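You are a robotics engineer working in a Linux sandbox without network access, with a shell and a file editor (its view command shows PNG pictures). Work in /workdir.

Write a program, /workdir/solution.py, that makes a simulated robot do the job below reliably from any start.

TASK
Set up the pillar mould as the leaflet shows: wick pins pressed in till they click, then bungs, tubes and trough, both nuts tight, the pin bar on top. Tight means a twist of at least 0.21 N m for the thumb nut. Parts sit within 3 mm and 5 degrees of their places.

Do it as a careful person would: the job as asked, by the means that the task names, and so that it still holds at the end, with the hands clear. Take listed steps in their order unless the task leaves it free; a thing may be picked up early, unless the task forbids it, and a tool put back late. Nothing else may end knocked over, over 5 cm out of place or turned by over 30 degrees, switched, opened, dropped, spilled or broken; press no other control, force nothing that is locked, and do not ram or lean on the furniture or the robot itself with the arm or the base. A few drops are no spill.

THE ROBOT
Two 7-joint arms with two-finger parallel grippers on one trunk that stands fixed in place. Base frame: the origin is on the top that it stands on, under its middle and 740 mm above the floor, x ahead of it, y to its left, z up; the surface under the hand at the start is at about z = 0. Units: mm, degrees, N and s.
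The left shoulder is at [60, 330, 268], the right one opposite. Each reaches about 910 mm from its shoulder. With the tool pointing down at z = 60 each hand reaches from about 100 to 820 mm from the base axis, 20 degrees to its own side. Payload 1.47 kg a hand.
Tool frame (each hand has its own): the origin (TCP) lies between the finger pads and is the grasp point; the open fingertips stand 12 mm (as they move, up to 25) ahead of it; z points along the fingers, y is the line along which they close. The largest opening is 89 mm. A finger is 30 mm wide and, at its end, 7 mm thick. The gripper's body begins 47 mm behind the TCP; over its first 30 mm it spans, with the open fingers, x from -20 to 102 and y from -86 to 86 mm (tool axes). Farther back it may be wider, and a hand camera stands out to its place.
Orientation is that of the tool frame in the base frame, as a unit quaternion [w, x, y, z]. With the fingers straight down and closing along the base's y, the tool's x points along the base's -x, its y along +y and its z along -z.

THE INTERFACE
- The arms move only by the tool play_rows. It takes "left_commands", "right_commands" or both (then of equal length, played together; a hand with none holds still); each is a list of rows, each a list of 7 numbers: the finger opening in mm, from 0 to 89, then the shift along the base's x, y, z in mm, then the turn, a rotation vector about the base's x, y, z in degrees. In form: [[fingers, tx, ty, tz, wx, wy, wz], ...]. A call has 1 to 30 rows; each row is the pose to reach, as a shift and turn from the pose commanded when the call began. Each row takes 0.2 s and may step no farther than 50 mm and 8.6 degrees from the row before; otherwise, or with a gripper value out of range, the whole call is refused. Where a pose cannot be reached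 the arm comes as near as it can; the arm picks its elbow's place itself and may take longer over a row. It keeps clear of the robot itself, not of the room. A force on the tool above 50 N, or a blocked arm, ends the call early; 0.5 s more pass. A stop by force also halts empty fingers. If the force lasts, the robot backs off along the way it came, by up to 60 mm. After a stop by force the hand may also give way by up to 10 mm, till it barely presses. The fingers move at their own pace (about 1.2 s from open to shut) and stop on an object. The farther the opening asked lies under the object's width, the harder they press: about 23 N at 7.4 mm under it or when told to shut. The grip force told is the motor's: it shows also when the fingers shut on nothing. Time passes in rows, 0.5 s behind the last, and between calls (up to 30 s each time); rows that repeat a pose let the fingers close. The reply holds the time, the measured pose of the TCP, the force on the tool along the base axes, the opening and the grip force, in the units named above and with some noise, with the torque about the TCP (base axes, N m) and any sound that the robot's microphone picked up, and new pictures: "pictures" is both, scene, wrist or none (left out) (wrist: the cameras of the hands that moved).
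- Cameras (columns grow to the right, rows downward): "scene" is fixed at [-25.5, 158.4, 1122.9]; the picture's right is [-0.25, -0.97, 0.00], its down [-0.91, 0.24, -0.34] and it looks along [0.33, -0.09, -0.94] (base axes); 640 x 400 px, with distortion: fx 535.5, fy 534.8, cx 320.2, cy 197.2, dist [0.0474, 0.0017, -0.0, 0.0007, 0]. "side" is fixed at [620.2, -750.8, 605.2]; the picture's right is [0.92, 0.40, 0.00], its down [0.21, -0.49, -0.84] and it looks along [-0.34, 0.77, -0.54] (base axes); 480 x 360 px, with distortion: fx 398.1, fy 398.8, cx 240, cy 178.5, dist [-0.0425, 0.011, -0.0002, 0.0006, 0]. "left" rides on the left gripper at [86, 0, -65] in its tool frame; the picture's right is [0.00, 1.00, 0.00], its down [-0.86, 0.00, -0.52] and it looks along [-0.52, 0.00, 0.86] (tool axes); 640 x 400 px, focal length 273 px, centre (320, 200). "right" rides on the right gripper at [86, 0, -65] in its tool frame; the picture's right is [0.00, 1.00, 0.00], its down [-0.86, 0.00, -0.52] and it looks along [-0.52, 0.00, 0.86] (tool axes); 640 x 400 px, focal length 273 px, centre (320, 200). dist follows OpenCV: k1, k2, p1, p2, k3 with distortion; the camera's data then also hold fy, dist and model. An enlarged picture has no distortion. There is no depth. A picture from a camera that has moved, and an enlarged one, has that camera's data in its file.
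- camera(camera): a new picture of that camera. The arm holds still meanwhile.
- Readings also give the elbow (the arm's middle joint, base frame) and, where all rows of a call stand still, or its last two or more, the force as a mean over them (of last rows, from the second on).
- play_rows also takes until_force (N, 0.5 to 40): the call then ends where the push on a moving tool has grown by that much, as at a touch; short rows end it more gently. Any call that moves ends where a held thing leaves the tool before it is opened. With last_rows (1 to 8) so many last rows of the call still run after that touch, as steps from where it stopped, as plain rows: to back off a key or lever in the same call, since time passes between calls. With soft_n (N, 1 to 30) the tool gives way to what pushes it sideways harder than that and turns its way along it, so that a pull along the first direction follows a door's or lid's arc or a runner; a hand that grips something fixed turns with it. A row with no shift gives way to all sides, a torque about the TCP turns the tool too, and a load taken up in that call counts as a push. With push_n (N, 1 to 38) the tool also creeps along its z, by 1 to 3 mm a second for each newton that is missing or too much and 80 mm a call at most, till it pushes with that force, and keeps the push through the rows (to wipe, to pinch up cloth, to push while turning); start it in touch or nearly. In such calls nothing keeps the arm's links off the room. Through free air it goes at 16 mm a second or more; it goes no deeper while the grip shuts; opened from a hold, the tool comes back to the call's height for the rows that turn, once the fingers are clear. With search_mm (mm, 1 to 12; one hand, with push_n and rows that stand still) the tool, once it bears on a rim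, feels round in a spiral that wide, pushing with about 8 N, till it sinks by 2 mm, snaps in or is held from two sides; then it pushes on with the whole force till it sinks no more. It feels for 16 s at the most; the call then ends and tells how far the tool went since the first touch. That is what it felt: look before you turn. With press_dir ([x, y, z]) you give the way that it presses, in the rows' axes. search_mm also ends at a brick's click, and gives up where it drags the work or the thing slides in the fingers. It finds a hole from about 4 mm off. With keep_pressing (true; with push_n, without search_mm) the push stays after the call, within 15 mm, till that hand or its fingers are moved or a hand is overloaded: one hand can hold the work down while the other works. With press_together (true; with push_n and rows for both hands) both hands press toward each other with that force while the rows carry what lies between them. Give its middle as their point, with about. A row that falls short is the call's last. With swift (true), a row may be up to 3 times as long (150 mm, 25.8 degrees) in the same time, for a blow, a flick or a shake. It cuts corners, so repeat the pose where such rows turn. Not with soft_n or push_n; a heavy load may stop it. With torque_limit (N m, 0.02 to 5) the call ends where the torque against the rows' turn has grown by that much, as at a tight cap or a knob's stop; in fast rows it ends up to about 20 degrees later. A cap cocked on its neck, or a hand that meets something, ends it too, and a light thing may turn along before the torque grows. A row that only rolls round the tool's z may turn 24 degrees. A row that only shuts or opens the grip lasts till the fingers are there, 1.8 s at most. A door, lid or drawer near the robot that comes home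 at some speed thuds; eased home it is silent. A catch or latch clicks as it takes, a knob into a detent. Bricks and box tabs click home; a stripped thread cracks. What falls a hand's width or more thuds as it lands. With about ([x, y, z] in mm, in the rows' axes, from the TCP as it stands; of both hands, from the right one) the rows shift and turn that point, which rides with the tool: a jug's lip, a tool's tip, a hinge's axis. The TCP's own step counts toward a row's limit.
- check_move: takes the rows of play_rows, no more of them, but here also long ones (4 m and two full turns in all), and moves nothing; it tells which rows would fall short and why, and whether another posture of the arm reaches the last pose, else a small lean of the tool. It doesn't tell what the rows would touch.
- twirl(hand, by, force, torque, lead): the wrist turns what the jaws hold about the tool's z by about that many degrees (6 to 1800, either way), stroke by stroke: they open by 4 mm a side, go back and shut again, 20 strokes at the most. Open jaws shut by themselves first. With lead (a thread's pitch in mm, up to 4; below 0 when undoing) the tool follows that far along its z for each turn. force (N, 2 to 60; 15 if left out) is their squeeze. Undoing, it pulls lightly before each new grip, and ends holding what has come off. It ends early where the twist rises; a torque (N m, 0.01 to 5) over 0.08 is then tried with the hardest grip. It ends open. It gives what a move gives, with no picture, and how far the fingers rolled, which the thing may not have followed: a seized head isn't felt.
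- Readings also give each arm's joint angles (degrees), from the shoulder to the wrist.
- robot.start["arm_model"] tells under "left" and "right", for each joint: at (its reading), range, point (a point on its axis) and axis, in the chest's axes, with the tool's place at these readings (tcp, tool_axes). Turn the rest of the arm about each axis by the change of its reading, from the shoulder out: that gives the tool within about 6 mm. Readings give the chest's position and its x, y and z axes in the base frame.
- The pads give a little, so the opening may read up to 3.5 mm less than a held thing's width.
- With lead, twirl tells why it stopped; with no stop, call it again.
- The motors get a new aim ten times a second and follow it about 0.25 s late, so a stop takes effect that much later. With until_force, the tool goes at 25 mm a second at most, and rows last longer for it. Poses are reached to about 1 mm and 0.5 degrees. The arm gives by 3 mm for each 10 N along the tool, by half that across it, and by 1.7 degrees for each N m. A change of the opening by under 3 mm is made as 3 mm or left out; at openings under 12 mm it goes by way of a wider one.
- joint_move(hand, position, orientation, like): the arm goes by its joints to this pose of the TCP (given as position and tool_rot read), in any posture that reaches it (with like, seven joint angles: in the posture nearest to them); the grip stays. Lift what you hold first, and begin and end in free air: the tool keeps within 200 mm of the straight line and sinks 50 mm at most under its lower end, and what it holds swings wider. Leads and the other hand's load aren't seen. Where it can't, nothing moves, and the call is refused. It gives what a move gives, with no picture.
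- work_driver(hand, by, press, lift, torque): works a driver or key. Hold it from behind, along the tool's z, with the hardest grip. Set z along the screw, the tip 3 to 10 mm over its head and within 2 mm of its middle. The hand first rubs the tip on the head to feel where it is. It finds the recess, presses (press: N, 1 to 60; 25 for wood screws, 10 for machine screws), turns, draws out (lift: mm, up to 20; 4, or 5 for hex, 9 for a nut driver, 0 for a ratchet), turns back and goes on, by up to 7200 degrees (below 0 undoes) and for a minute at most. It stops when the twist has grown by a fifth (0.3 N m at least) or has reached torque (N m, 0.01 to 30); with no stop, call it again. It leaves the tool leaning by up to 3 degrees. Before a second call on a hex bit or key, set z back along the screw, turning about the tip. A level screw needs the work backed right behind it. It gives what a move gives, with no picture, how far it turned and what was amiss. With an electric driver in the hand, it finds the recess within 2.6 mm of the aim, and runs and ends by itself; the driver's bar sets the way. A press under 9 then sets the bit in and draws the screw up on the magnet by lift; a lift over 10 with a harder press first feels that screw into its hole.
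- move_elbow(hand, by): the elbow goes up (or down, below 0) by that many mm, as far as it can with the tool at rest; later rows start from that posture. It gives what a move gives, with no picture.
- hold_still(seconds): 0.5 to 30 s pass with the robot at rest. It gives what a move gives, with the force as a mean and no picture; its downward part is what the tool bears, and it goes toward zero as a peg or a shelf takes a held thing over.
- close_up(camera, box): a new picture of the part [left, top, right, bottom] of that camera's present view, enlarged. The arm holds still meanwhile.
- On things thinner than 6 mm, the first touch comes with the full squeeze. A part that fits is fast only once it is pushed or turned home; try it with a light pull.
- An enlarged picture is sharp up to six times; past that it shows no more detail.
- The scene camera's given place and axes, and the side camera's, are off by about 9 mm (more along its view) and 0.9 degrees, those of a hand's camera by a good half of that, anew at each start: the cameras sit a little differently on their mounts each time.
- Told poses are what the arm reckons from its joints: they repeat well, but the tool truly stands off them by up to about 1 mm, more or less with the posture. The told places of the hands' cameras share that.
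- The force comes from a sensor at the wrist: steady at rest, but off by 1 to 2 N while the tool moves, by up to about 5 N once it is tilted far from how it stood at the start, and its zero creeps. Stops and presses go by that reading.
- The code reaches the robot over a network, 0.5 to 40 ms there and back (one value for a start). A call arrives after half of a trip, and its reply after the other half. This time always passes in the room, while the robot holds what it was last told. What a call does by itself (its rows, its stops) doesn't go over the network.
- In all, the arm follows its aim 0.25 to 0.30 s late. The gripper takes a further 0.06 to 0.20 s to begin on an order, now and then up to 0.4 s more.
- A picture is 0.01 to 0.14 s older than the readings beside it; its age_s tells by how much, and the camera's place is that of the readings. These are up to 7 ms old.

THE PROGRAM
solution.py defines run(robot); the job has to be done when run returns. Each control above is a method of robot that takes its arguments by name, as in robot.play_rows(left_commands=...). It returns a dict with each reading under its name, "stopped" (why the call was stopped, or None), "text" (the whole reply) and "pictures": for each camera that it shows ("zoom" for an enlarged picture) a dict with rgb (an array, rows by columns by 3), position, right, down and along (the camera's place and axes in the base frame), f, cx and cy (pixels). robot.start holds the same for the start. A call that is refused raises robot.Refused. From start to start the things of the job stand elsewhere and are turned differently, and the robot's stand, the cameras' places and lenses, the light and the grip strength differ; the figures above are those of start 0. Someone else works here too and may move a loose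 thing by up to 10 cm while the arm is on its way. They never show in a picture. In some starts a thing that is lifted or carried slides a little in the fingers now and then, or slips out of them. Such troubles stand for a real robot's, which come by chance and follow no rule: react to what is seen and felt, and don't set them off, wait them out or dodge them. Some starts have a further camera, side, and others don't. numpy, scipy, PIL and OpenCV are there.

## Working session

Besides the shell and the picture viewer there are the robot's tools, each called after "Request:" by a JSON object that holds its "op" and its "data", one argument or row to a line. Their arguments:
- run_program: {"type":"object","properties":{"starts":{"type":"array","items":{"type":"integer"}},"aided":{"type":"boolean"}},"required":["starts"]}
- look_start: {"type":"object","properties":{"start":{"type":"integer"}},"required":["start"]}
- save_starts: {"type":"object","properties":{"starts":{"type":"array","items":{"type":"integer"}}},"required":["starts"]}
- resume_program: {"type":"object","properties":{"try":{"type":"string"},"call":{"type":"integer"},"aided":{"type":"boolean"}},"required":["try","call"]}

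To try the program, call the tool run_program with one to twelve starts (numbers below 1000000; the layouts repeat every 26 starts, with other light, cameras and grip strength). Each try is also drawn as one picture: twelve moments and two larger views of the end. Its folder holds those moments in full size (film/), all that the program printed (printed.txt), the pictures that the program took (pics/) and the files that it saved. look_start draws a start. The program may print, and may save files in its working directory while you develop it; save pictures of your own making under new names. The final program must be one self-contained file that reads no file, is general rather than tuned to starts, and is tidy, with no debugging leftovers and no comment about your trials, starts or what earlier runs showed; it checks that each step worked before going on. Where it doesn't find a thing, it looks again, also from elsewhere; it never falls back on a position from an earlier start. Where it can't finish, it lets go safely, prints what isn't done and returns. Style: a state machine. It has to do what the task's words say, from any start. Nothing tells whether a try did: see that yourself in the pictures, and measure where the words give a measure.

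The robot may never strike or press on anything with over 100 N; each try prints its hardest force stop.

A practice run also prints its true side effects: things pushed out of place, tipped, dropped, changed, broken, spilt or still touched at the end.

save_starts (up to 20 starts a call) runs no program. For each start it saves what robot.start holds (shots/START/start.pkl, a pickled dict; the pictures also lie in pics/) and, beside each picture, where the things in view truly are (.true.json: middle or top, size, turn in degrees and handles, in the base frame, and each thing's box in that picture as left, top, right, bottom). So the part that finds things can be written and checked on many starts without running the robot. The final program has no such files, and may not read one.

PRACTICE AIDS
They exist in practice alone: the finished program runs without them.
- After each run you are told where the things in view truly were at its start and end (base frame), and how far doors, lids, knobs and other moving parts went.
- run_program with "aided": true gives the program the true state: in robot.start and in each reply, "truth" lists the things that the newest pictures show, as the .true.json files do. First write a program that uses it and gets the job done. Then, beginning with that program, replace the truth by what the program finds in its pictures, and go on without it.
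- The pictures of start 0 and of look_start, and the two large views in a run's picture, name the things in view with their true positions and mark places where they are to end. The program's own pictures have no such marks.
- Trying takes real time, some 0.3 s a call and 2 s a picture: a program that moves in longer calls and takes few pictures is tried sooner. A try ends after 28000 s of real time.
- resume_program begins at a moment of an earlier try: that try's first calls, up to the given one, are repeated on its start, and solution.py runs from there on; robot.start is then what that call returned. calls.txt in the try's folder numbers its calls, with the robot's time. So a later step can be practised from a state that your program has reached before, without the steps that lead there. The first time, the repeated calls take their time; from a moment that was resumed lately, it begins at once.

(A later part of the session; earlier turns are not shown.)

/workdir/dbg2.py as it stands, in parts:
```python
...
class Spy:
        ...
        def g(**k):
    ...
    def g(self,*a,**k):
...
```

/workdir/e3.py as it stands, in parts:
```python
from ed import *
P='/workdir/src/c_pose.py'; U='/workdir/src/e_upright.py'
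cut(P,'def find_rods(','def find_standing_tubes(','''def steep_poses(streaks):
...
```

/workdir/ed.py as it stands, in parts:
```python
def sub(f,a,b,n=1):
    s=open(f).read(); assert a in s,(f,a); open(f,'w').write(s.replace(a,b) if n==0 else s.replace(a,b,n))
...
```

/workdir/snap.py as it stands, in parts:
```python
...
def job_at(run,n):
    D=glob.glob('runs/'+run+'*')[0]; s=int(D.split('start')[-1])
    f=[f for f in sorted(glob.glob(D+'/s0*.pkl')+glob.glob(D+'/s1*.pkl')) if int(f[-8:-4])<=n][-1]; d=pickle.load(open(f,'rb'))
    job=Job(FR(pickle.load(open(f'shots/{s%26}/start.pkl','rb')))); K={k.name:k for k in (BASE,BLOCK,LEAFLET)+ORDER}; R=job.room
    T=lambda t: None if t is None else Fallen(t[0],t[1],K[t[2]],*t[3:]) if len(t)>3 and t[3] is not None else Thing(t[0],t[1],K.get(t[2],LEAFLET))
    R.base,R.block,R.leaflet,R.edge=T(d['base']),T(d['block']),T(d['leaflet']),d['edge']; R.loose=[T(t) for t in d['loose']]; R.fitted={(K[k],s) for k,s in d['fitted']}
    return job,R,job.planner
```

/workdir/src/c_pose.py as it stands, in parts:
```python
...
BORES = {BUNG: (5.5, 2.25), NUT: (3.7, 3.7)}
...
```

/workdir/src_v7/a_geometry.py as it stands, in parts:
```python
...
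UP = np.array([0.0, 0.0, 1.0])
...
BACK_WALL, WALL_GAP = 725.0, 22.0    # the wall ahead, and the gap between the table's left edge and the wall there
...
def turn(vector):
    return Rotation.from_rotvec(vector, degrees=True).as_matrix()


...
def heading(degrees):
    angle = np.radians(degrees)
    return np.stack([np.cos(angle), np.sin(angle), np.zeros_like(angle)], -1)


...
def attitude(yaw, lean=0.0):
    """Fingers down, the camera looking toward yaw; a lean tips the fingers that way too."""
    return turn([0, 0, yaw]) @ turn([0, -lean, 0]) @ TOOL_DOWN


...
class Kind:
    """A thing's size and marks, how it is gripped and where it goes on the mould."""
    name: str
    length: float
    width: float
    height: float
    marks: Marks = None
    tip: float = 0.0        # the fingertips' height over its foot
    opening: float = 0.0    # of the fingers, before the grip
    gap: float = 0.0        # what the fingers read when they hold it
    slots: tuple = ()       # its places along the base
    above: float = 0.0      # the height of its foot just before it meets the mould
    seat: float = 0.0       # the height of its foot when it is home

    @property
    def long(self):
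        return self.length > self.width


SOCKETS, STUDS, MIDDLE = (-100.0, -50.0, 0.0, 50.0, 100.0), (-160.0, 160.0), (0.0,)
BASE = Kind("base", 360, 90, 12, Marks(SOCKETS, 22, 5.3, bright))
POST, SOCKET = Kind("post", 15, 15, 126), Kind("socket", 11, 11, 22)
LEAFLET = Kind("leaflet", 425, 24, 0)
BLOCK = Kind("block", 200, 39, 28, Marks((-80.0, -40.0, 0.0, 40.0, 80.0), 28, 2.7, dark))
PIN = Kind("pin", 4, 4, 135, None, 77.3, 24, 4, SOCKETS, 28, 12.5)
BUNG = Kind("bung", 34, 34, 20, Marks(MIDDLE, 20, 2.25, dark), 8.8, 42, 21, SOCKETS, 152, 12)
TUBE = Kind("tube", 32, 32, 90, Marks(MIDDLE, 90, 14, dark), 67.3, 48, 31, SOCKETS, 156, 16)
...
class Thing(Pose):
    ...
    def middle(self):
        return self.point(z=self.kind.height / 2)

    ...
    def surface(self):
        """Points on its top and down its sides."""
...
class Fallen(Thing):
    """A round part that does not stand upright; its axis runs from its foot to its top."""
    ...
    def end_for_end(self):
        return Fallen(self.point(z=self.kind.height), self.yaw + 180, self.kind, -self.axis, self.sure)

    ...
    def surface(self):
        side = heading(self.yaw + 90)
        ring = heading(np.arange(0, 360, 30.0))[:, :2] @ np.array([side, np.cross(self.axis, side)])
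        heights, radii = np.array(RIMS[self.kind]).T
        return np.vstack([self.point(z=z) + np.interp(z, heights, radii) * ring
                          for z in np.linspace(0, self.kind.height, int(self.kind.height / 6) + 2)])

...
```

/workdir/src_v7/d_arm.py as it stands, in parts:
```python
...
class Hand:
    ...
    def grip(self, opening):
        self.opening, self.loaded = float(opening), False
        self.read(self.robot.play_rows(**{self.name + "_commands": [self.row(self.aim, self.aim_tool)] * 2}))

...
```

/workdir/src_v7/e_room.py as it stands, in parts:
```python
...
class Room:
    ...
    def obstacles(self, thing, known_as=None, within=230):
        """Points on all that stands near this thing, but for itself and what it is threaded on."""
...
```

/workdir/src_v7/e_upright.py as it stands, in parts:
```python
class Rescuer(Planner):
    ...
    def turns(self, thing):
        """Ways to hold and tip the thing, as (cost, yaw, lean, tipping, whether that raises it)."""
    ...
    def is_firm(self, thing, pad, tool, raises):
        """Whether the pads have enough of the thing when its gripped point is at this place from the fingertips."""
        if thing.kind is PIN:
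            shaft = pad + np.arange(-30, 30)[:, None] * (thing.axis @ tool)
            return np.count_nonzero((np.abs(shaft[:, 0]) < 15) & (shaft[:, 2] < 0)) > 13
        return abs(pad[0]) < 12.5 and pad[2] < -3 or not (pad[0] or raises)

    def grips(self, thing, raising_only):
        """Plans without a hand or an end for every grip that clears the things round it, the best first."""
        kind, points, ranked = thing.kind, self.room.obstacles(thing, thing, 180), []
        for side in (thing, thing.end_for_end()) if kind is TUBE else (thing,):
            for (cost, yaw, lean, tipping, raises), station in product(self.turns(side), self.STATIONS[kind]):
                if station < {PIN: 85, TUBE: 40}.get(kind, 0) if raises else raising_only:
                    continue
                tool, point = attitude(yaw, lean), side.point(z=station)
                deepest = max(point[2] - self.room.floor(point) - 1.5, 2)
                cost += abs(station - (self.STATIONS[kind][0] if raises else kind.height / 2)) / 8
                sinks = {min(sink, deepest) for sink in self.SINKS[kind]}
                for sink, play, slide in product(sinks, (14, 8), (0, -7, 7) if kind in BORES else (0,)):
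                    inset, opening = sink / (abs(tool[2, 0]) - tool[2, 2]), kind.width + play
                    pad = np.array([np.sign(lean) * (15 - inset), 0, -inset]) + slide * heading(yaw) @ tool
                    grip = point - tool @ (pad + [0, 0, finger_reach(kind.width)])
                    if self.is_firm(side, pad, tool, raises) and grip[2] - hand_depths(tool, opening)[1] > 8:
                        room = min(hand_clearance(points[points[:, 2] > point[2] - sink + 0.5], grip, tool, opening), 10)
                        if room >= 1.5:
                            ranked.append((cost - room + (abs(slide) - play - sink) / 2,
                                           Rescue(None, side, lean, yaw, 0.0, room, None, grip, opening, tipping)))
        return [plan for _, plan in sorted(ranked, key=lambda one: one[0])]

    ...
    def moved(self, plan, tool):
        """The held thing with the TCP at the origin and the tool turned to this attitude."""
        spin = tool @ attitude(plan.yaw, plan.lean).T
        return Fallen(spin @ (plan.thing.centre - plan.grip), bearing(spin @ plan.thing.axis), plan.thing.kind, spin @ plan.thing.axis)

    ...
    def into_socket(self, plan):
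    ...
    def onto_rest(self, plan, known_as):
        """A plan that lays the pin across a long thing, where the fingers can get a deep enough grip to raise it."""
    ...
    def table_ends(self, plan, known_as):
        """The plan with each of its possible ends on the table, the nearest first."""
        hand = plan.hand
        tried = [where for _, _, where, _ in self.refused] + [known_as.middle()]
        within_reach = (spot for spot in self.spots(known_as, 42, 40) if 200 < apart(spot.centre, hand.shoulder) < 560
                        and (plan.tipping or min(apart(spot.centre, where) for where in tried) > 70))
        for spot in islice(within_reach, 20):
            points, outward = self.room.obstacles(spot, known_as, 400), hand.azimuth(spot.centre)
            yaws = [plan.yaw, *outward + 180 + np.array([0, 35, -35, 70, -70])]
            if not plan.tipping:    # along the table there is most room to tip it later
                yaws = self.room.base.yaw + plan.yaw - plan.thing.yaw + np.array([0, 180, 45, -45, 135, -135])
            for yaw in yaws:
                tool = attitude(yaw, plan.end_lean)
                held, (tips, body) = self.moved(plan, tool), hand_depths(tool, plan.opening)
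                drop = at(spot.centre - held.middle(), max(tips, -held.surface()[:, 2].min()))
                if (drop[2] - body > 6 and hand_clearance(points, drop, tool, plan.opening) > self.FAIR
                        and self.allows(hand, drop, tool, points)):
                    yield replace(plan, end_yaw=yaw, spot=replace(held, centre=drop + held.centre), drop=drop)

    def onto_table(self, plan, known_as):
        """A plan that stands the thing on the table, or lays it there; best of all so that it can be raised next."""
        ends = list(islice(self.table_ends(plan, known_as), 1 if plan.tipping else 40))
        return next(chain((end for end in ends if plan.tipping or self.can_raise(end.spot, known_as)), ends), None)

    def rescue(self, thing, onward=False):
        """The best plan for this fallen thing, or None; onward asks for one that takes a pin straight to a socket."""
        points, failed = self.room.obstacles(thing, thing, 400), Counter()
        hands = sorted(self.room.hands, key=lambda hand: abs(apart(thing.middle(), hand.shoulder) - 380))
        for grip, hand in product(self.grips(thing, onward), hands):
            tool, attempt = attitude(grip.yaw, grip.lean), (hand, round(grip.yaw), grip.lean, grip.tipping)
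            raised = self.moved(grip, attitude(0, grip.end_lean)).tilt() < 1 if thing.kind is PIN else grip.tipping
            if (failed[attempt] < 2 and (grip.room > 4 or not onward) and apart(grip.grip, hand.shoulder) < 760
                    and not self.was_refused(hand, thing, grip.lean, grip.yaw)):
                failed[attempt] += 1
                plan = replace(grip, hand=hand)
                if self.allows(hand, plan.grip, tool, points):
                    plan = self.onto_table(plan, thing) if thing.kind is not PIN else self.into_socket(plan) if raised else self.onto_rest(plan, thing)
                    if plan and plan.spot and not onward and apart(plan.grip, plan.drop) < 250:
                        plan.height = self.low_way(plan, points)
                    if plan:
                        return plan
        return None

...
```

View /workdir/m.png

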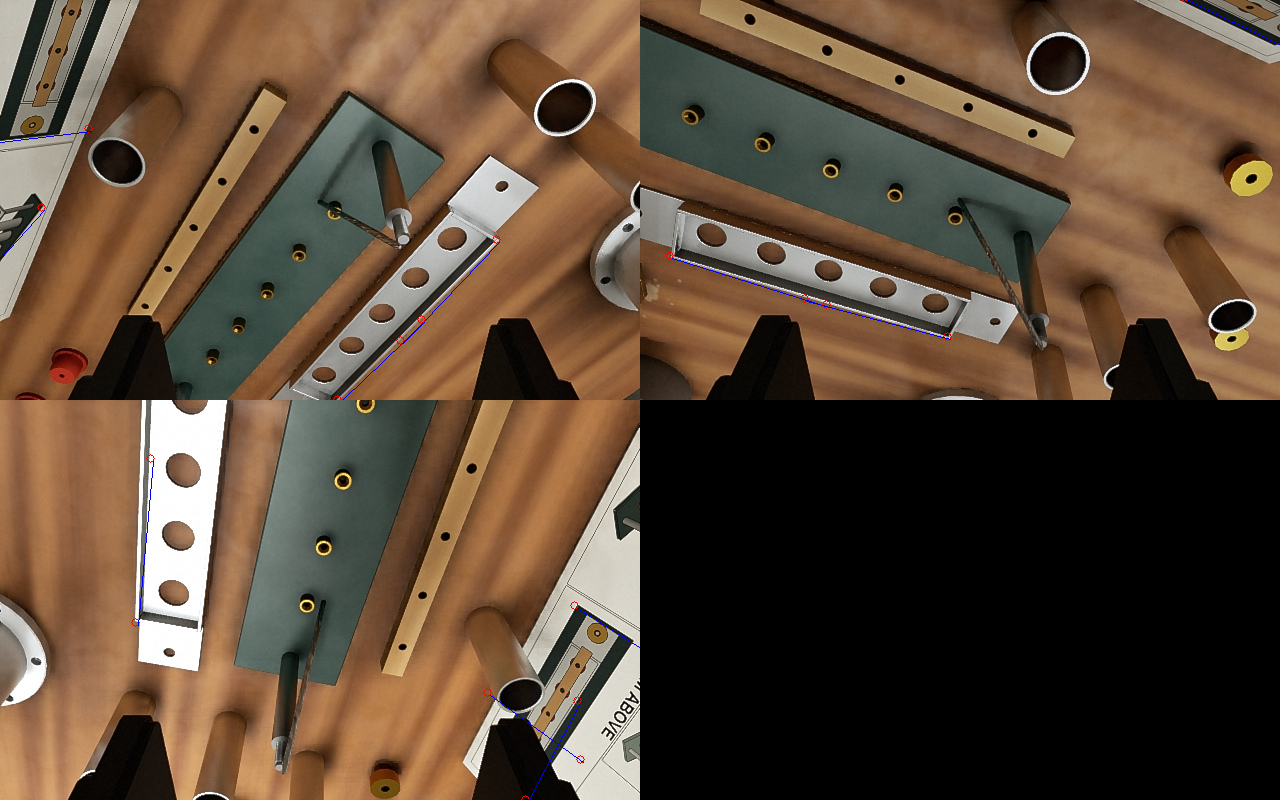

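```bash
cd /workdir; cp src_v7/c_pose.py src/c_pose.py; cat > e4.py <<'E'
from ed import *
U='/workdir/src/e_upright.py'
sub(U,'''        kind, points, ranked = thing.kind, self.room.obstacles(thing, thing, 180), []
        for side in (thing, thing.end_for_end()) if kind is TUBE else (thing,):
            for (cost, yaw, lean, tipping, raises), station in product(self.turns(side), self.STATIONS[kind]):
''','''        kind, points, ranked = thing.kind, self.room.obstacles(thing, thing, 180), []
        stations, slides = self.STATIONS[kind], (0, -7, 7) if kind in BORES else (0,)
        if kind is BUNG and thing.tilt() < 35:    # its cone can be had even where its flange touches the wall
            stations, slides = (*stations, 12), (*slides, -11, 11)
        for side in (thing, thing.end_for_end()) if kind is TUBE else (thing,):
            for (cost, yaw, lean, tipping, raises), station in product(self.turns(side), stations):
''')
sub(U,"product(sinks, (14, 8), (0, -7, 7) if kind in BORES else (0,))","product(sinks, (14, 8), slides)")
E
python3 e4.py; cat > t61.py <<'E'
from snap import *
J,R,P=job_at('058_start142',503)
th=[t for t in R.loose if isinstance(t,Fallen)][0]
th.centre = th.centre - [0, max(th.surface()[:, 1].max() - R.edge - WALL_GAP, 0), 0]
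print(th.middle(),th.axis,th.tilt(),th.yaw,R.edge)
def go(th):
    t=time.time(); G=P.grips(th,False); print(len(G),[(round(g.yaw),g.lean,round(g.tipping),round(g.room,1)) for g in G[:10]],time.time()-t)
    p=P.rescue(th); print(p and (p.hand.name,p.yaw,p.lean,p.tipping,p.grip,p.spot.centre,p.opening))
go(th)
R.loose.remove(th)
for x,tilt,yaw in ((316,17,90),(316,17,70),(450,25,90),(250,10,90),(316,0,90),(316,60,90),(316,60,-90),(316,70,0),(316,180,0),(316,160,90),(316,110,90)):
    ax=turn(tilt*heading(yaw+90))@UP; u=Fallen(np.array([x,630,0.]),yaw,BUNG,ax); s=u.surface(); u.centre+=[0,R.edge+WALL_GAP-s[:,1].max(),0]; s=u.surface(); u.centre[2]-=s[s[:,1]<R.edge+2,2].min() if (s[:,1]<R.edge+2).any() else s[:,2].min()+8
    R.loose.append(u); print('--',x,tilt,yaw,u.middle()); go(u); R.loose.remove(u)
E
timeout 250 python3 t61.py
```

```text
[316.01 631.77  13.14] [0.09 0.28 0.95] 17.304397542701352 71.50570536468362 624.0
8 [(80, 25, 0, 2.4), (100, 25, 0, 2.7), (80, 35, 0, 2.5), (80, 25, 0, 2.4), (100, 35, 0, 2.8), (100, 25, 0, 2.7), (80, 35, 0, 2.5), (100, 35, 0, 2.8)] 1.116873025894165
('left', 80, 35, -0.0, array([313.58, 617.52,  30.7 ]), array([313.72, 439.17,   5.06]), 48)
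-- 316 17 90 [316.   631.59   7.08]
0 [] 0.7165462970733643
None
-- 316 17 70 [317.   631.62   9.56]
0 [] 0.955937385559082
None
-- 450 25 90 [450.   632.26   5.47]
0 [] 0.5925817489624023
None
-- 250 10 90 [250.   630.53   8.37]
8 [(90, 25, 0, 4.0), (90, 25, 0, 3.4), (90, 25, 0, 4.0), (90, 25, 0, 4.0), (90, 25, 0, 3.4), (90, 25, 0, 3.4), (90, 25, 0, 4.0), (90, 25, 0, 3.4)] 0.8865835666656494
None
-- 316 0 90 [316. 629.  10.]
24 [(90, 25, 0, 9.9), (90, 25, 0, 6.3), (90, 25, 0, 9.9), (90, 35, 0, 6.5), (90, 25, 0, 9.9), (90, 25, 0, 6.3), (90, 25, 0, 4.4), (90, 25, 0, 6.3), (90, 35, 0, 6.5), (90, 25, 0, 9.9)] 0.9243683815002441Traceback (most recent call last):
  File "/workdir/t61.py", line 13, in <module>
    R.loose.append(u); print('--',x,tilt,yaw,u.middle()); go(u); R.loose.remove(u)
                                                          ~~^^^
  File "/workdir/t61.py", line 8, in go
    p=P.rescue(th); print(p and (p.hand.name,p.yaw,p.lean,p.tipping,p.grip,p.spot.centre,p.opening))
  File "/workdir/src/e_upright.py", line 151, in rescue
    plan = self.onto_table(plan, thing) if thing.kind is not PIN else self.into_socket(plan) if raised else self.onto_rest(plan, thing)
           ~~~~~~~~~~~~~~~^^^^^^^^^^^^^
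  File "/workdir/src/e_upright.py", line 137, in onto_table
    return next(chain((end for end in ends if plan.tipping or self.can_raise(end.spot, known_as)), ends), None)
  File "/workdir/src/e_upright.py", line 137, in <genexpr>
    return next(chain((end for end in ends if plan.tipping or self.can_raise(end.spot, known_as)), ends), None)
                                                              ~~~~~~~~~~~~~~^^^^^^^^^^^^^^^^^^^^
  File "/workdir/src/e_upright.py", line 74, in can_raise
    return bool(Rescuer(room, self.refused).rescue(laid, onward=True))
                ~~~~~~~~~~~~~~~~~~~~~~~~~~~~~~~~~~^^^^^^^^^^^^^^^^^^^
  File "/workdir/src/e_upright.py", line 151, in rescue
    plan = self.onto_table(plan, thing) if thing.kind is not PIN else self.into_socket(plan) if raised else self.onto_rest(plan, thing)
           ~~~~~~~~~~~~~~~^^^^^^^^^^^^^
  File "/workdir/src/e_upright.py", line 137, in onto_table
    return next(chain((end for end in ends if plan.tipping or self.can_raise(end.spot, known_as)), ends), None)
  File "/workdir/src/e_upright.py", line 137, in <genexpr>
    return next(chain((end for end in ends if plan.tipping or self.can_raise(end.spot, known_as)), ends), None)
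                                                              ~~~~~~~~~~~~~~^^^^^^^^^^^^^^^^^^^^
  File "/workdir/src/e_upright.py", line 74, in can_raise
    return bool(Rescuer(room, self.refused).rescue(laid, onward=True))
                ~~~~~~~~~~~~~~~~~~~~~~~~~~~~~~~~~~^^^^^^^^^^^^^^^^^^^
  File "/workdir/src/e_upright.py", line 151, in rescue
    plan = self.onto_table(plan, thing) if thing.kind is not PIN else self.into_socket(plan) if raised else self.onto_rest(plan, thing)
           ~~~~~~~~~~~~~~~^^^^^^^^^^^^^
  File "/workdir/src/e_upright.py", line 137, in onto_table
    return next(chain((end for end in ends if plan.tipping or self.can_raise(end.spot, known_as)), ends), None)
  File "/workdir/src/e_upright.py", line 137, in <genexpr>
    return next(chain((end for end in ends if plan.tipping or self.can_raise(end.spot, known_as)), ends), None)
                                                              ~~~~~~~~~~~~~~^^^^^^^^^^^^^^^^^^^^
  File "/workdir/src/e_upright.py", line 74, in can_raise
    return bool(Rescuer(room, self.refused).rescue(laid, onward=True))
                ~~~~~~~~~~~~~~~~~~~~~~~~~~~~~~~~~~^^^^^^^^^^^^^^^^^^^
  File "/workdir/src/e_upright.py", line 151, in rescue
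    plan = self.onto_table(plan, thing) if thing.kind is not PIN else self.into_socket(plan) if raised else self.onto_rest(plan, thing)
           ~~~~~~~~~~~~~~~^^^^^^^^^^^^^
  File "/workdir/src/e_upright.py", line 137, in onto_table
    return next(chain((end for end in ends if plan.tipping or self.can_raise(end.spot, known_as)), ends), None)
  File "/workdir/src/e_upright.py", line 137, in <genexpr>
    return next(chain((end for end in ends if plan.tipping or self.can_raise(end.spot, known_as)), ends), None)
                                                              ~~~~~~~~~~~~~~^^^^^^^^^^^^^^^^^^^^
  File "/workdir/src/e_upright.py", line 74, in can_raise
    return bool(Rescuer(room, self.refused).rescue(laid, onward=True))
                ~~~~~~~~~~~~~~~~~~~~~~~~~~~~~~~~~~^^^^^^^^^^^^^^^^^^^
  File "/workdir/src/e_upright.py", line 151, in rescue
    plan = self.onto_table(plan, thing) if thing.kind is not PIN else self.into_socket(plan) if raised else self.onto_rest(plan, thing)
           ~~~~~~~~~~~~~~~^^^^^^^^^^^^^
  File "/workdir/src/e_upright.py", line 137, in onto_table
    return next(chain((end for end in ends if plan.tipping or self.can_raise(end.spot, known_as)), ends), None)
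  File "/workdir/src/e_upright.py", line 137, in <genexpr>
    return next(chain((end for end in ends if plan.tipping or self.can_raise(end.spot, known_as)), ends), None)
                                                              ~~~~~~~~~~~~~~^^^^^^^^^^^^^^^^^^^^
  File "/workdir/src/e_upright.py", line 74, in can_raise
    return bool(Rescuer(room, self.refused).rescue(laid, onward=True))
                ~~~~~~~~~~~~~~~~~~~~~~~~~~~~~~~~~~^^^^^^^^^^^^^^^^^^^
  File "/workdir/src/e_upright.py", line 151, in rescue
    plan = self.onto_table(plan, thing) if thing.kind is not PIN else self.into_socket(plan) if raised else self.onto_rest(plan, thing)
           ~~~~~~~~~~~~~~~^^^^^^^^^^^^^
  File "/workdir/src/e_upright.py", line 137, in onto_table
    return next(chain((end for end in ends if plan.tipping or self.can_raise(end.spot, known_as)), ends), None)
  File "/workdir/src/e_upright.py", line 137, in <genexpr>
    return next(chain((end for end in ends if plan.tipping or self.can_raise(end.spot, known_as)), ends), None)
                                                              ~~~~~~~~~~~~~~^^^^^^^^^^^^^^^^^^^^
  File "/workdir/src/e_upright.py", line 74, in can_raise
    return bool(Rescuer(room, self.refused).rescue(laid, onward=True))
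                ~~~~~~~~~~~~~~~~~~~~~~~~~~~~~~~~~~^^^^^^^^^^^^^^^^^^^
  File "/workdir/src/e_upright.py", line 151, in rescue
    plan = self.onto_table(plan, thing) if thing.kind is not PIN else self.into_socket(plan) if raised else self.onto_rest(plan, thing)
           ~~~~~~~~~~~~~~~^^^^^^^^^^^^^
  File "/workdir/src/e_upright.py", line 137, in onto_table
    return next(chain((end for end in ends if plan.tipping or self.can_raise(end.spot, known_as)), ends), None)
  File "/workdir/src/e_upright.py", line 137, in <genexpr>
    return next(chain((end for end in ends if plan.tipping or self.can_raise(end.spot, known_as)), ends), None)
                                                              ~~~~~~~~~~~~~~^^^^^^^^^^^^^^^^^^^^
  File "/workdir/src/e_upright.py", line 74, in can_raise
    return bool(Rescuer(room, self.refused).rescue(laid, onward=True))
                ~~~~~~~~~~~~~~~~~~~~~~~~~~~~~~~~~~^^^^^^^^^^^^^^^^^^^
  File "/workdir/src/e_upright.py", line 151, in rescue
    plan = self.onto_table(plan, thing) if thing.kind is not PIN else self.into_socket(plan) if raised else self.onto_rest(plan, thing)
           ~~~~~~~~~~~~~~~^^^^^^^^^^^^^
  File "/workdir/src/e_upright.py", line 137, in onto_table
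    return next(chain((end for end in ends if plan.tipping or self.can_raise(end.spot, known_as)), ends), None)
  File "/workdir/src/e_upright.py", line 137, in <genexpr>
    return next(chain((end for end in ends if plan.tipping or self.can_raise(end.spot, known_as)), ends), None)
                                                              ~~~~~~~~~~~~~~^^^^^^^^^^^^^^^^^^^^
  File "/workdir/src/e_upright.py", line 74, in can_raise
    return bool(Rescuer(room, self.refused).rescue(laid, onward=True))
                ~~~~~~~~~~~~~~~~~~~~~~~~~~~~~~~~~~^^^^^^^^^^^^^^^^^^^
  File "/workdir/src/e_upright.py", line 151, in rescue
    plan = self.onto_table(plan, thing) if thing.kind is not PIN else self.into_socket(plan) if raised else self.onto_rest(plan, thing)
           ~~~~~~~~~~~~~~~^^^^^^^^^^^^^
  File "/workdir/src/e_upright.py", line 137, in onto_table
    return next(chain((end for end in ends if plan.tipping or self.can_raise(end.spot, known_as)), ends), None)
  File "/workdir/src/e_upright.py", line 137, in <genexpr>
    return next(chain((end for end in ends if plan.tipping or self.can_raise(end.spot, known_as)), ends), None)
                                                              ~~~~~~~~~~~~~~^^^^^^^^^^^^^^^^^^^^
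  File "/workdir/src/e_upright.py", line 74, in can_raise
    return bool(Rescuer(room, self.refused).rescue(laid, onward=True))
                ~~~~~~~~~~~~~~~~~~~~~~~~~~~~~~~~~~^^^^^^^^^^^^^^^^^^^
  File "/workdir/src/e_upright.py", line 151, in rescue
    plan = self.onto_table(plan, thing) if thing.kind is not PIN else self.into_socket(plan) if raised else self.onto_rest(plan, thing)
           ~~~~~~~~~~~~~~~^^^^^^^^^^^^^
  File "/workdir/src/e_upright.py", line 137, in onto_table
    return next(chain((end for end in ends if plan.tipping or self.can_raise(end.spot, known_as)), ends), None)
  File "/workdir/src/e_upright.py", line 137, in <genexpr>
    return next(chain((end for end in ends if plan.tipping or self.can_raise(end.spot, known_as)), ends), None)
                                                              ~~~~~~~~~~~~~~^^^^^^^^^^^^^^^^^^^^
  File "/workdir/src/e_upright.py", line 74, in can_raise
    return bool(Rescuer(room, self.refused).rescue(laid, onward=True))
                ~~~~~~~~~~~~~~~~~~~~~~~~~~~~~~~~~~^^^^^^^^^^^^^^^^^^^
  File "/workdir/src/e_upright.py", line 151, in rescue
    plan = self.onto_table(plan, thing) if thing.kind is not PIN else self.into_socket(plan) if raised else self.onto_rest(plan, thing)
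           ~~~~~~~~~~~~~~~^^^^^^^^^^^^^
  File "/workdir/src/e_upright.py", line 137, in onto_table
    return next(chain((end for end in ends if plan.tipping or self.can_raise(end.spot, known_as)), ends), None)
  File "/workdir/src/e_upright.py", line 137, in <genexpr>
    return next(chain((end for end in ends if plan.tipping or self.can_raise(end.spot, known_as)), ends), None)
                                                              ~~~~~~~~~~~~~~^^^^^^^^^^^^^^^^^^^^
  File "/workdir/src/e_upright.py", line 74, in can_raise
    return bool(Rescuer(room, self.refused).rescue(laid, onward=True))
                ~~~~~~~~~~~~~~~~~~~~~~~~~~~~~~~~~~^^^^^^^^^^^^^^^^^^^
  File "/workdir/src/e_upright.py", line 151, in rescue
    plan = self.onto_table(plan, thing) if thing.kind is not PIN else self.into_socket(plan) if raised else self.onto_rest(plan, thing)
           ~~~~~~~~~~~~~~~^^^^^^^^^^^^^
  File "/workdir/src/e_upright.py", line 137, in onto_table
    return next(chain((end for end in ends if plan.tipping or self.can_raise(end.spot, known_as)), ends), None)
  File "/workdir/src/e_upright.py", line 137, in <genexpr>
    return next(chain((end for end in ends if plan.tipping or self.can_raise(end.spot, known_as)), ends), None)
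                                                              ~~~~~~~~~~~~~~^^^^^^^^^^^^^^^^^^^^
  File "/workdir/src/e_upright.py", line 74, in can_raise
    return bool(Rescuer(room, self.refused).rescue(laid, onward=True))
                ~~~~~~~~~~~~~~~~~~~~~~~~~~~~~~~~~~^^^^^^^^^^^^^^^^^^^
  File "/workdir/src/e_upright.py", line 151, in rescue
    plan = self.onto_table(plan, thing) if thing.kind is not PIN else self.into_socket(plan) if raised else self.onto_rest(plan, thing)
           ~~~~~~~~~~~~~~~^^^^^^^^^^^^^
  File "/workdir/src/e_upright.py", line 137, in onto_table
    return next(chain((end for end in ends if plan.tipping or self.can_raise(end.spot, known_as)), ends), None)
  File "/workdir/src/e_upright.py", line 137, in <genexpr>
    return next(chain((end for end in ends if plan.tipping or self.can_raise(end.spot, known_as)), ends), None)
                                                              ~~~~~~~~~~~~~~^^^^^^^^^^^^^^^^^^^^
  File "/workdir/src/e_upright.py", line 74, in can_raise
    return bool(Rescuer(room, self.refused).rescue(laid, onward=True))
                ~~~~~~~~~~~~~~~~~~~~~~~~~~~~~~~~~~^^^^^^^^^^^^^^^^^^^
  File "/workdir/src/e_upright.py", line 151, in rescue
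    plan = self.onto_table(plan, thing) if thing.kind is not PIN else self.into_socket(plan) if raised else self.onto_rest(plan, thing)
           ~~~~~~~~~~~~~~~^^^^^^^^^^^^^
  File "/workdir/src/e_upright.py", line 137, in onto_table
    return next(chain((end for end in ends if plan.tipping or self.can_raise(end.spot, known_as)), ends), None)
  File "/workdir/src/e_upright.py", line 137, in <genexpr>
    return next(chain((end for end in ends if plan.tipping or self.can_raise(end.spot, known_as)), ends), None)
                                                              ~~~~~~~~~~~~~~^^^^^^^^^^^^^^^^^^^^
  File "/workdir/src/e_upright.py", line 74, in can_raise
    return bool(Rescuer(room, self.refused).rescue(laid, onward=True))
                ~~~~~~~~~~~~~~~~~~~~~~~~~~~~~~~~~~^^^^^^^^^^^^^^^^^^^
  File "/workdir/src/e_upright.py", line 151, in rescue
    plan = self.onto_table(plan, thing) if thing.kind is not PIN else self.into_socket(plan) if raised else self.onto_rest(plan, thing)
           ~~~~~~~~~~~~~~~^^^^^^^^^^^^^
  File "/workdir/src/e_upright.py", line 137, in onto_table
    return next(chain((end for end in ends if plan.tipping or self.can_raise(end.spot, known_as)), ends), None)
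  File "/workdir/src/e_upright.py", line 137, in <genexpr>
    return next(chain((end for end in ends if plan.tipping or self.can_raise(end.spot, known_as)), ends), None)
                                                              ~~~~~~~~~~~~~~^^^^^^^^^^^^^^^^^^^^
  File "/workdir/src/e_upright.py", line 74, in can_raise
    return bool(Rescuer(room, self.refused).rescue(laid, onward=True))
                ~~~~~~~~~~~~~~~~~~~~~~~~~~~~~~~~~~^^^^^^^^^^^^^^^^^^^
  File "/workdir/src/e_upright.py", line 151, in rescue
    plan = self.onto_table(plan, thing) if thing.kind is not PIN else self.into_socket(plan) if raised else self.onto_rest(plan, thing)
           ~~~~~~~~~~~~~~~^^^^^^^^^^^^^
  File "/workdir/src/e_upright.py", line 137, in onto_table
    return next(chain((end for end in ends if plan.tipping or self.can_raise(end.spot, known_as)), ends), None)
  File "/workdir/src/e_upright.py", line 137, in <genexpr>
    return next(chain((end for end in ends if plan.tipping or self.can_raise(end.spot, known_as)), ends), None)
                                                              ~~~~~~~~~~~~~~^^^^^^^^^^^^^^^^^^^^
  File "/workdir/src/e_upright.py", line 74, in can_raise
    return bool(Rescuer(room, self.refused).rescue(laid, onward=True))
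                ~~~~~~~~~~~~~~~~~~~~~~~~~~~~~~~~~~^^^^^^^^^^^^^^^^^^^
  File "/workdir/src/e_upright.py", line 151, in rescue
    plan = self.onto_table(plan, thing) if thing.kind is not PIN else self.into_socket(plan) if raised else self.onto_rest(plan, thing)
           ~~~~~~~~~~~~~~~^^^^^^^^^^^^^
< truncated lines 186-2569 >
...~~~~~~~~~~~~~~~~~~~~~~~^^^^^^^^^^^^^^^^^^^
  File "/workdir/src/e_upright.py", line 151, in rescue
    plan = self.onto_table(plan, thing) if thing.kind is not PIN else self.into_socket(plan) if raised else self.onto_rest(plan, thing)
           ~~~~~~~~~~~~~~~^^^^^^^^^^^^^
  File "/workdir/src/e_upright.py", line 137, in onto_table
    return next(chain((end for end in ends if plan.tipping or self.can_raise(end.spot, known_as)), ends), None)
  File "/workdir/src/e_upright.py", line 137, in <genexpr>
    return next(chain((end for end in ends if plan.tipping or self.can_raise(end.spot, known_as)), ends), None)
                                                              ~~~~~~~~~~~~~~^^^^^^^^^^^^^^^^^^^^
  File "/workdir/src/e_upright.py", line 74, in can_raise
    return bool(Rescuer(room, self.refused).rescue(laid, onward=True))
                ~~~~~~~~~~~~~~~~~~~~~~~~~~~~~~~~~~^^^^^^^^^^^^^^^^^^^
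  File "/workdir/src/e_upright.py", line 151, in rescue
    plan = self.onto_table(plan, thing) if thing.kind is not PIN else self.into_socket(plan) if raised else self.onto_rest(plan, thing)
           ~~~~~~~~~~~~~~~^^^^^^^^^^^^^
  File "/workdir/src/e_upright.py", line 137, in onto_table
    return next(chain((end for end in ends if plan.tipping or self.can_raise(end.spot, known_as)), ends), None)
  File "/workdir/src/e_upright.py", line 137, in <genexpr>
    return next(chain((end for end in ends if plan.tipping or self.can_raise(end.spot, known_as)), ends), None)
                                                              ~~~~~~~~~~~~~~^^^^^^^^^^^^^^^^^^^^
  File "/workdir/src/e_upright.py", line 74, in can_raise
    return bool(Rescuer(room, self.refused).rescue(laid, onward=True))
                ~~~~~~~~~~~~~~~~~~~~~~~~~~~~~~~~~~^^^^^^^^^^^^^^^^^^^
  File "/workdir/src/e_upright.py", line 151, in rescue
    plan = self.onto_table(plan, thing) if thing.kind is not PIN else self.into_socket(plan) if raised else self.onto_rest(plan, thing)
           ~~~~~~~~~~~~~~~^^^^^^^^^^^^^
  File "/workdir/src/e_upright.py", line 137, in onto_table
    return next(chain((end for end in ends if plan.tipping or self.can_raise(end.spot, known_as)), ends), None)
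  File "/workdir/src/e_upright.py", line 137, in <genexpr>
    return next(chain((end for end in ends if plan.tipping or self.can_raise(end.spot, known_as)), ends), None)
                                                              ~~~~~~~~~~~~~~^^^^^^^^^^^^^^^^^^^^
  File "/workdir/src/e_upright.py", line 74, in can_raise
    return bool(Rescuer(room, self.refused).rescue(laid, onward=True))
                ~~~~~~~~~~~~~~~~~~~~~~~~~~~~~~~~~~^^^^^^^^^^^^^^^^^^^
  File "/workdir/src/e_upright.py", line 151, in rescue
    plan = self.onto_table(plan, thing) if thing.kind is not PIN else self.into_socket(plan) if raised else self.onto_rest(plan, thing)
           ~~~~~~~~~~~~~~~^^^^^^^^^^^^^
  File "/workdir/src/e_upright.py", line 137, in onto_table
    return next(chain((end for end in ends if plan.tipping or self.can_raise(end.spot, known_as)), ends), None)
  File "/workdir/src/e_upright.py", line 137, in <genexpr>
    return next(chain((end for end in ends if plan.tipping or self.can_raise(end.spot, known_as)), ends), None)
                                                              ~~~~~~~~~~~~~~^^^^^^^^^^^^^^^^^^^^
  File "/workdir/src/e_upright.py", line 74, in can_raise
    return bool(Rescuer(room, self.refused).rescue(laid, onward=True))
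                ~~~~~~~~~~~~~~~~~~~~~~~~~~~~~~~~~~^^^^^^^^^^^^^^^^^^^
  File "/workdir/src/e_upright.py", line 151, in rescue
    plan = self.onto_table(plan, thing) if thing.kind is not PIN else self.into_socket(plan) if raised else self.onto_rest(plan, thing)
           ~~~~~~~~~~~~~~~^^^^^^^^^^^^^
  File "/workdir/src/e_upright.py", line 137, in onto_table
    return next(chain((end for end in ends if plan.tipping or self.can_raise(end.spot, known_as)), ends), None)
  File "/workdir/src/e_upright.py", line 137, in <genexpr>
    return next(chain((end for end in ends if plan.tipping or self.can_raise(end.spot, known_as)), ends), None)
                                                              ~~~~~~~~~~~~~~^^^^^^^^^^^^^^^^^^^^
  File "/workdir/src/e_upright.py", line 74, in can_raise
    return bool(Rescuer(room, self.refused).rescue(laid, onward=True))
                ~~~~~~~~~~~~~~~~~~~~~~~~~~~~~~~~~~^^^^^^^^^^^^^^^^^^^
  File "/workdir/src/e_upright.py", line 151, in rescue
    plan = self.onto_table(plan, thing) if thing.kind is not PIN else self.into_socket(plan) if raised else self.onto_rest(plan, thing)
           ~~~~~~~~~~~~~~~^^^^^^^^^^^^^
  File "/workdir/src/e_upright.py", line 137, in onto_table
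    return next(chain((end for end in ends if plan.tipping or self.can_raise(end.spot, known_as)), ends), None)
  File "/workdir/src/e_upright.py", line 137, in <genexpr>
    return next(chain((end for end in ends if plan.tipping or self.can_raise(end.spot, known_as)), ends), None)
                                                              ~~~~~~~~~~~~~~^^^^^^^^^^^^^^^^^^^^
  File "/workdir/src/e_upright.py", line 74, in can_raise
    return bool(Rescuer(room, self.refused).rescue(laid, onward=True))
                ~~~~~~~~~~~~~~~~~~~~~~~~~~~~~~~~~~^^^^^^^^^^^^^^^^^^^
  File "/workdir/src/e_upright.py", line 151, in rescue
    plan = self.onto_table(plan, thing) if thing.kind is not PIN else self.into_socket(plan) if raised else self.onto_rest(plan, thing)
           ~~~~~~~~~~~~~~~^^^^^^^^^^^^^
  File "/workdir/src/e_upright.py", line 137, in onto_table
    return next(chain((end for end in ends if plan.tipping or self.can_raise(end.spot, known_as)), ends), None)
  File "/workdir/src/e_upright.py", line 137, in <genexpr>
    return next(chain((end for end in ends if plan.tipping or self.can_raise(end.spot, known_as)), ends), None)
                                                              ~~~~~~~~~~~~~~^^^^^^^^^^^^^^^^^^^^
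  File "/workdir/src/e_upright.py", line 74, in can_raise
    return bool(Rescuer(room, self.refused).rescue(laid, onward=True))
                ~~~~~~~~~~~~~~~~~~~~~~~~~~~~~~~~~~^^^^^^^^^^^^^^^^^^^
  File "/workdir/src/e_upright.py", line 151, in rescue
    plan = self.onto_table(plan, thing) if thing.kind is not PIN else self.into_socket(plan) if raised else self.onto_rest(plan, thing)
           ~~~~~~~~~~~~~~~^^^^^^^^^^^^^
  File "/workdir/src/e_upright.py", line 137, in onto_table
    return next(chain((end for end in ends if plan.tipping or self.can_raise(end.spot, known_as)), ends), None)
  File "/workdir/src/e_upright.py", line 137, in <genexpr>
    return next(chain((end for end in ends if plan.tipping or self.can_raise(end.spot, known_as)), ends), None)
                                                              ~~~~~~~~~~~~~~^^^^^^^^^^^^^^^^^^^^
  File "/workdir/src/e_upright.py", line 74, in can_raise
    return bool(Rescuer(room, self.refused).rescue(laid, onward=True))
                ~~~~~~~~~~~~~~~~~~~~~~~~~~~~~~~~~~^^^^^^^^^^^^^^^^^^^
  File "/workdir/src/e_upright.py", line 151, in rescue
    plan = self.onto_table(plan, thing) if thing.kind is not PIN else self.into_socket(plan) if raised else self.onto_rest(plan, thing)
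           ~~~~~~~~~~~~~~~^^^^^^^^^^^^^
  File "/workdir/src/e_upright.py", line 137, in onto_table
    return next(chain((end for end in ends if plan.tipping or self.can_raise(end.spot, known_as)), ends), None)
  File "/workdir/src/e_upright.py", line 137, in <genexpr>
    return next(chain((end for end in ends if plan.tipping or self.can_raise(end.spot, known_as)), ends), None)
                                                              ~~~~~~~~~~~~~~^^^^^^^^^^^^^^^^^^^^
  File "/workdir/src/e_upright.py", line 74, in can_raise
    return bool(Rescuer(room, self.refused).rescue(laid, onward=True))
                ~~~~~~~~~~~~~~~~~~~~~~~~~~~~~~~~~~^^^^^^^^^^^^^^^^^^^
  File "/workdir/src/e_upright.py", line 151, in rescue
    plan = self.onto_table(plan, thing) if thing.kind is not PIN else self.into_socket(plan) if raised else self.onto_rest(plan, thing)
           ~~~~~~~~~~~~~~~^^^^^^^^^^^^^
  File "/workdir/src/e_upright.py", line 137, in onto_table
    return next(chain((end for end in ends if plan.tipping or self.can_raise(end.spot, known_as)), ends), None)
  File "/workdir/src/e_upright.py", line 137, in <genexpr>
    return next(chain((end for end in ends if plan.tipping or self.can_raise(end.spot, known_as)), ends), None)
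                                                              ~~~~~~~~~~~~~~^^^^^^^^^^^^^^^^^^^^
  File "/workdir/src/e_upright.py", line 74, in can_raise
    return bool(Rescuer(room, self.refused).rescue(laid, onward=True))
                ~~~~~~~~~~~~~~~~~~~~~~~~~~~~~~~~~~^^^^^^^^^^^^^^^^^^^
  File "/workdir/src/e_upright.py", line 151, in rescue
    plan = self.onto_table(plan, thing) if thing.kind is not PIN else self.into_socket(plan) if raised else self.onto_rest(plan, thing)
           ~~~~~~~~~~~~~~~^^^^^^^^^^^^^
  File "/workdir/src/e_upright.py", line 137, in onto_table
    return next(chain((end for end in ends if plan.tipping or self.can_raise(end.spot, known_as)), ends), None)
  File "/workdir/src/e_upright.py", line 137, in <genexpr>
    return next(chain((end for end in ends if plan.tipping or self.can_raise(end.spot, known_as)), ends), None)
                                                              ~~~~~~~~~~~~~~^^^^^^^^^^^^^^^^^^^^
  File "/workdir/src/e_upright.py", line 74, in can_raise
    return bool(Rescuer(room, self.refused).rescue(laid, onward=True))
                ~~~~~~~~~~~~~~~~~~~~~~~~~~~~~~~~~~^^^^^^^^^^^^^^^^^^^
  File "/workdir/src/e_upright.py", line 151, in rescue
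    plan = self.onto_table(plan, thing) if thing.kind is not PIN else self.into_socket(plan) if raised else self.onto_rest(plan, thing)
           ~~~~~~~~~~~~~~~^^^^^^^^^^^^^
  File "/workdir/src/e_upright.py", line 137, in onto_table
    return next(chain((end for end in ends if plan.tipping or self.can_raise(end.spot, known_as)), ends), None)
  File "/workdir/src/e_upright.py", line 137, in <genexpr>
    return next(chain((end for end in ends if plan.tipping or self.can_raise(end.spot, known_as)), ends), None)
                                                              ~~~~~~~~~~~~~~^^^^^^^^^^^^^^^^^^^^
  File "/workdir/src/e_upright.py", line 74, in can_raise
    return bool(Rescuer(room, self.refused).rescue(laid, onward=True))
                ~~~~~~~~~~~~~~~~~~~~~~~~~~~~~~~~~~^^^^^^^^^^^^^^^^^^^
  File "/workdir/src/e_upright.py", line 151, in rescue
    plan = self.onto_table(plan, thing) if thing.kind is not PIN else self.into_socket(plan) if raised else self.onto_rest(plan, thing)
           ~~~~~~~~~~~~~~~^^^^^^^^^^^^^
  File "/workdir/src/e_upright.py", line 137, in onto_table
    return next(chain((end for end in ends if plan.tipping or self.can_raise(end.spot, known_as)), ends), None)
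  File "/workdir/src/e_upright.py", line 137, in <genexpr>
    return next(chain((end for end in ends if plan.tipping or self.can_raise(end.spot, known_as)), ends), None)
                                                              ~~~~~~~~~~~~~~^^^^^^^^^^^^^^^^^^^^
  File "/workdir/src/e_upright.py", line 74, in can_raise
    return bool(Rescuer(room, self.refused).rescue(laid, onward=True))
                ~~~~~~~~~~~~~~~~~~~~~~~~~~~~~~~~~~^^^^^^^^^^^^^^^^^^^
  File "/workdir/src/e_upright.py", line 151, in rescue
    plan = self.onto_table(plan, thing) if thing.kind is not PIN else self.into_socket(plan) if raised else self.onto_rest(plan, thing)
           ~~~~~~~~~~~~~~~^^^^^^^^^^^^^
  File "/workdir/src/e_upright.py", line 137, in onto_table
    return next(chain((end for end in ends if plan.tipping or self.can_raise(end.spot, known_as)), ends), None)
  File "/workdir/src/e_upright.py", line 137, in <genexpr>
    return next(chain((end for end in ends if plan.tipping or self.can_raise(end.spot, known_as)), ends), None)
                                                              ~~~~~~~~~~~~~~^^^^^^^^^^^^^^^^^^^^
  File "/workdir/src/e_upright.py", line 74, in can_raise
    return bool(Rescuer(room, self.refused).rescue(laid, onward=True))
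                ~~~~~~~~~~~~~~~~~~~~~~~~~~~~~~~~~~^^^^^^^^^^^^^^^^^^^
  File "/workdir/src/e_upright.py", line 150, in rescue
    if self.allows(hand, plan.grip, tool, points):
       ~~~~~~~~~~~^^^^^^^^^^^^^^^^^^^^^^^^^^^^^^^
  File "/workdir/src/e_upright.py", line 59, in allows
    return (all(self.room.admits(hand, spot, tool, np.zeros(3)) for spot in (place, high))
            ~~~^^^^^^^^^^^^^^^^^^^^^^^^^^^^^^^^^^^^^^^^^^^^^^^^^^^^^^^^^^^^^^^^^^^^^^^^^^^
  File "/workdir/src/e_upright.py", line 59, in <genexpr>
    return (all(self.room.admits(hand, spot, tool, np.zeros(3)) for spot in (place, high))
                ~~~~~~~~~~~~~~~~^^^^^^^^^^^^^^^^^^^^^^^^^^^^^^^
  File "/workdir/src/e_room.py", line 155, in admits
    joints = hand.posture(place, tool)
  File "/workdir/src/d_arm.py", line 115, in posture
    return self.chain.inverse(place, tool, [-self.side * self.azimuth(place), -10, 0, 140, 0, 50, 0])
           ~~~~~~~~~~~~~~~~~~^^^^^^^^^^^^^^^^^^^^^^^^^^^^^^^^^^^^^^^^^^^^^^^^^^^^^^^^^^^^^^^^^^^^^^^^
  File "/workdir/src/d_arm.py", line 33, in inverse
    miss = np.r_[(place - tcp) / 300, np.radians(turn_of(tool @ now.T))]
                                                 ~~~~~~~^^^^^^^^^^^^^^
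  File "/workdir/src/a_geometry.py", line 37, in turn_of
    return Rotation.from_matrix(matrix).as_rotvec(degrees=True)
           ~~~~~~~~~~~~~~~~~~~~^^^^^^^^
  File "scipy/spatial/transform/_rotation.pyx", line 1151, in scipy.spatial.transform._rotation.Rotation.from_matrix
    if not (np.all(np.isfinite(atol)) and np.all(np.isfinite(rtol))):
            ~~~~~~^^^^^^^^^^^^^^^^^^^
    return _wrapreduction_any_all(a, np.logical_and, 'all', axis, out,
                                  keepdims=keepdims, where=where)
    return reduction(axis=axis, out=out, **passkwargs)
RecursionError: maximum recursion depth exceeded
```

```bash
cd /workdir; cat > e5.py <<'E'
from ed import *
U='/workdir/src/e_upright.py'
sub(E,'''    @property
    def end_lean(self):
        return self.lean + self.tipping
''','''    @property
    def end_lean(self):
        return self.lean + self.tipping

    @property
    def raises(self):
        """Whether the thing ends more upright than it lies, or is so nearly upright that it settles by itself."""
        return bool(self.tipping) or self.thing.tilt() < 35
''')
sub(U,"and (plan.tipping or min(apart","and (plan.raises or min(apart")
sub(U,"if not plan.tipping:    # along","if not plan.raises:    # along")
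sub(U,"1 if plan.tipping else 40","1 if plan.raises else 40")
sub(U,"for end in ends if plan.tipping or self.can_raise","for end in ends if plan.raises or self.can_raise")
sub(U,"""            raised = self.moved(grip, attitude(0, grip.end_lean)).tilt() < 1 if thing.kind is PIN else grip.tipping
""","""            upright = self.moved(grip, attitude(0, grip.end_lean)).tilt() < 1
""")
sub(U,"""                    plan = self.onto_table(plan, thing) if thing.kind is not PIN else self.into_socket(plan) if raised else self.onto_rest(plan, thing)
""","""                    if thing.kind is PIN:
                        plan = self.into_socket(plan) if upright else self.onto_rest(plan, thing)
                    else:
                        plan = self.onto_table(plan, thing)
""")
E
python3 e5.py; timeout 250 python3 t61.py 2>&1 | cut -c1-220 | tail -40
```

```text
[316.01 631.77  13.14] [0.09 0.28 0.95] 17.304397542701352 71.50570536468362 624.0
8 [(80, 25, 0, 2.4), (100, 25, 0, 2.7), (80, 35, 0, 2.5), (80, 25, 0, 2.4), (100, 35, 0, 2.8), (100, 25, 0, 2.7), (80, 35, 0, 2.5), (100, 35, 0, 2.8)] 1.1432905197143555
('left', 80, 35, -0.0, array([313.58, 617.52,  30.7 ]), array([316.62, 442.93,   5.06]), 48)
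-- 316 17 90 [316.   631.59   7.08]
0 [] 0.6648414134979248
None
-- 316 17 70 [317.   631.62   9.56]
0 [] 0.8612539768218994
None
-- 450 25 90 [450.   632.26   5.47]
0 [] 0.59108567237854
None
-- 250 10 90 [250.   630.53   8.37]
8 [(90, 25, 0, 4.0), (90, 25, 0, 3.4), (90, 25, 0, 4.0), (90, 25, 0, 4.0), (90, 25, 0, 3.4), (90, 25, 0, 3.4), (90, 25, 0, 4.0), (90, 25, 0, 3.4)] 0.8077225685119629
None
-- 316 0 90 [316. 629.  10.]
24 [(90, 25, 0, 9.9), (90, 25, 0, 6.3), (90, 25, 0, 9.9), (90, 35, 0, 6.5), (90, 25, 0, 9.9), (90, 25, 0, 6.3), (90, 25, 0, 4.4), (90, 25, 0, 6.3), (90, 35, 0, 6.5), (90, 25, 0, 9.9)] 0.830773115158081
('left', 90, 35, 0, array([316.  , 618.4 ,  30.15]), array([313.76, 442.14,   0.  ]), 48)
-- 316 60 90 [316.   632.09   5.  ]
0 [] 0.15822672843933105
None
-- 316 60 -90 [316.   628.84  16.87]
4 [(90, 35, -48, 1.9), (90, 35, -48, 1.9), (90, 35, -32, 1.9), (90, 35, -32, 1.9)] 0.5085101127624512
None
-- 316 70 0 [325.4  629.    17.25]
12 [(100, 25, 0, 2.4), (80, 25, 0, 1.5), (100, 35, 0, 2.6), (100, 25, 0, 2.4), (80, 35, 0, 1.8), (80, 25, 0, 2.0), (100, 35, 0, 2.6), (80, 35, 0, 2.2), (260, -55, 0, 2.6), (280, -55, 0, 1.6)] 0.7658476829528809
('left', 100, 35, -0.0, array([320.74, 618.13,  30.51]), array([328.65, 432.57,  15.97]), 48)
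-- 316 180 0 [316. 629.  10.]
6 [(280, -55, 85, 1.7), (260, -55, 85, 1.7), (280, -55, 70, 1.7), (260, -55, 70, 1.7), (260, -55, 0, 1.7), (280, -55, 0, 1.7)] 1.10978102684021
('left', 280, -55, 85, array([318.8 , 613.1 ,  30.32]), array([322.87, 446.17,  16.97]), 42)
-- 316 160 90 [316.   632.12  12.99]
2 [(260, -55, 0, 2.2), (280, -55, 0, 2.2)] 0.4542222023010254
('left', 280, -55, 0.0, array([318.8 , 613.82,  32.89]), array([358.71, 438.21,  22.39]), 42)
-- 316 110 90 [316.   633.01  13.88]
12 [(100, 25, 0, 3.7), (80, 25, 0, 3.7), (100, 35, 0, 3.6), (80, 35, 0, 3.6), (100, 25, 0, 3.7), (80, 25, 0, 3.7), (100, 35, 0, 3.7), (80, 35, 0, 3.7), (260, -55, 0, 2.6), (280, -55, 0, 2.6)] 0.4526214599609375
('left', 100, 35, 0.0, array([317.92, 615.56,  31.93]), array([320.32, 435.42,  17.3 ]), 48)
```

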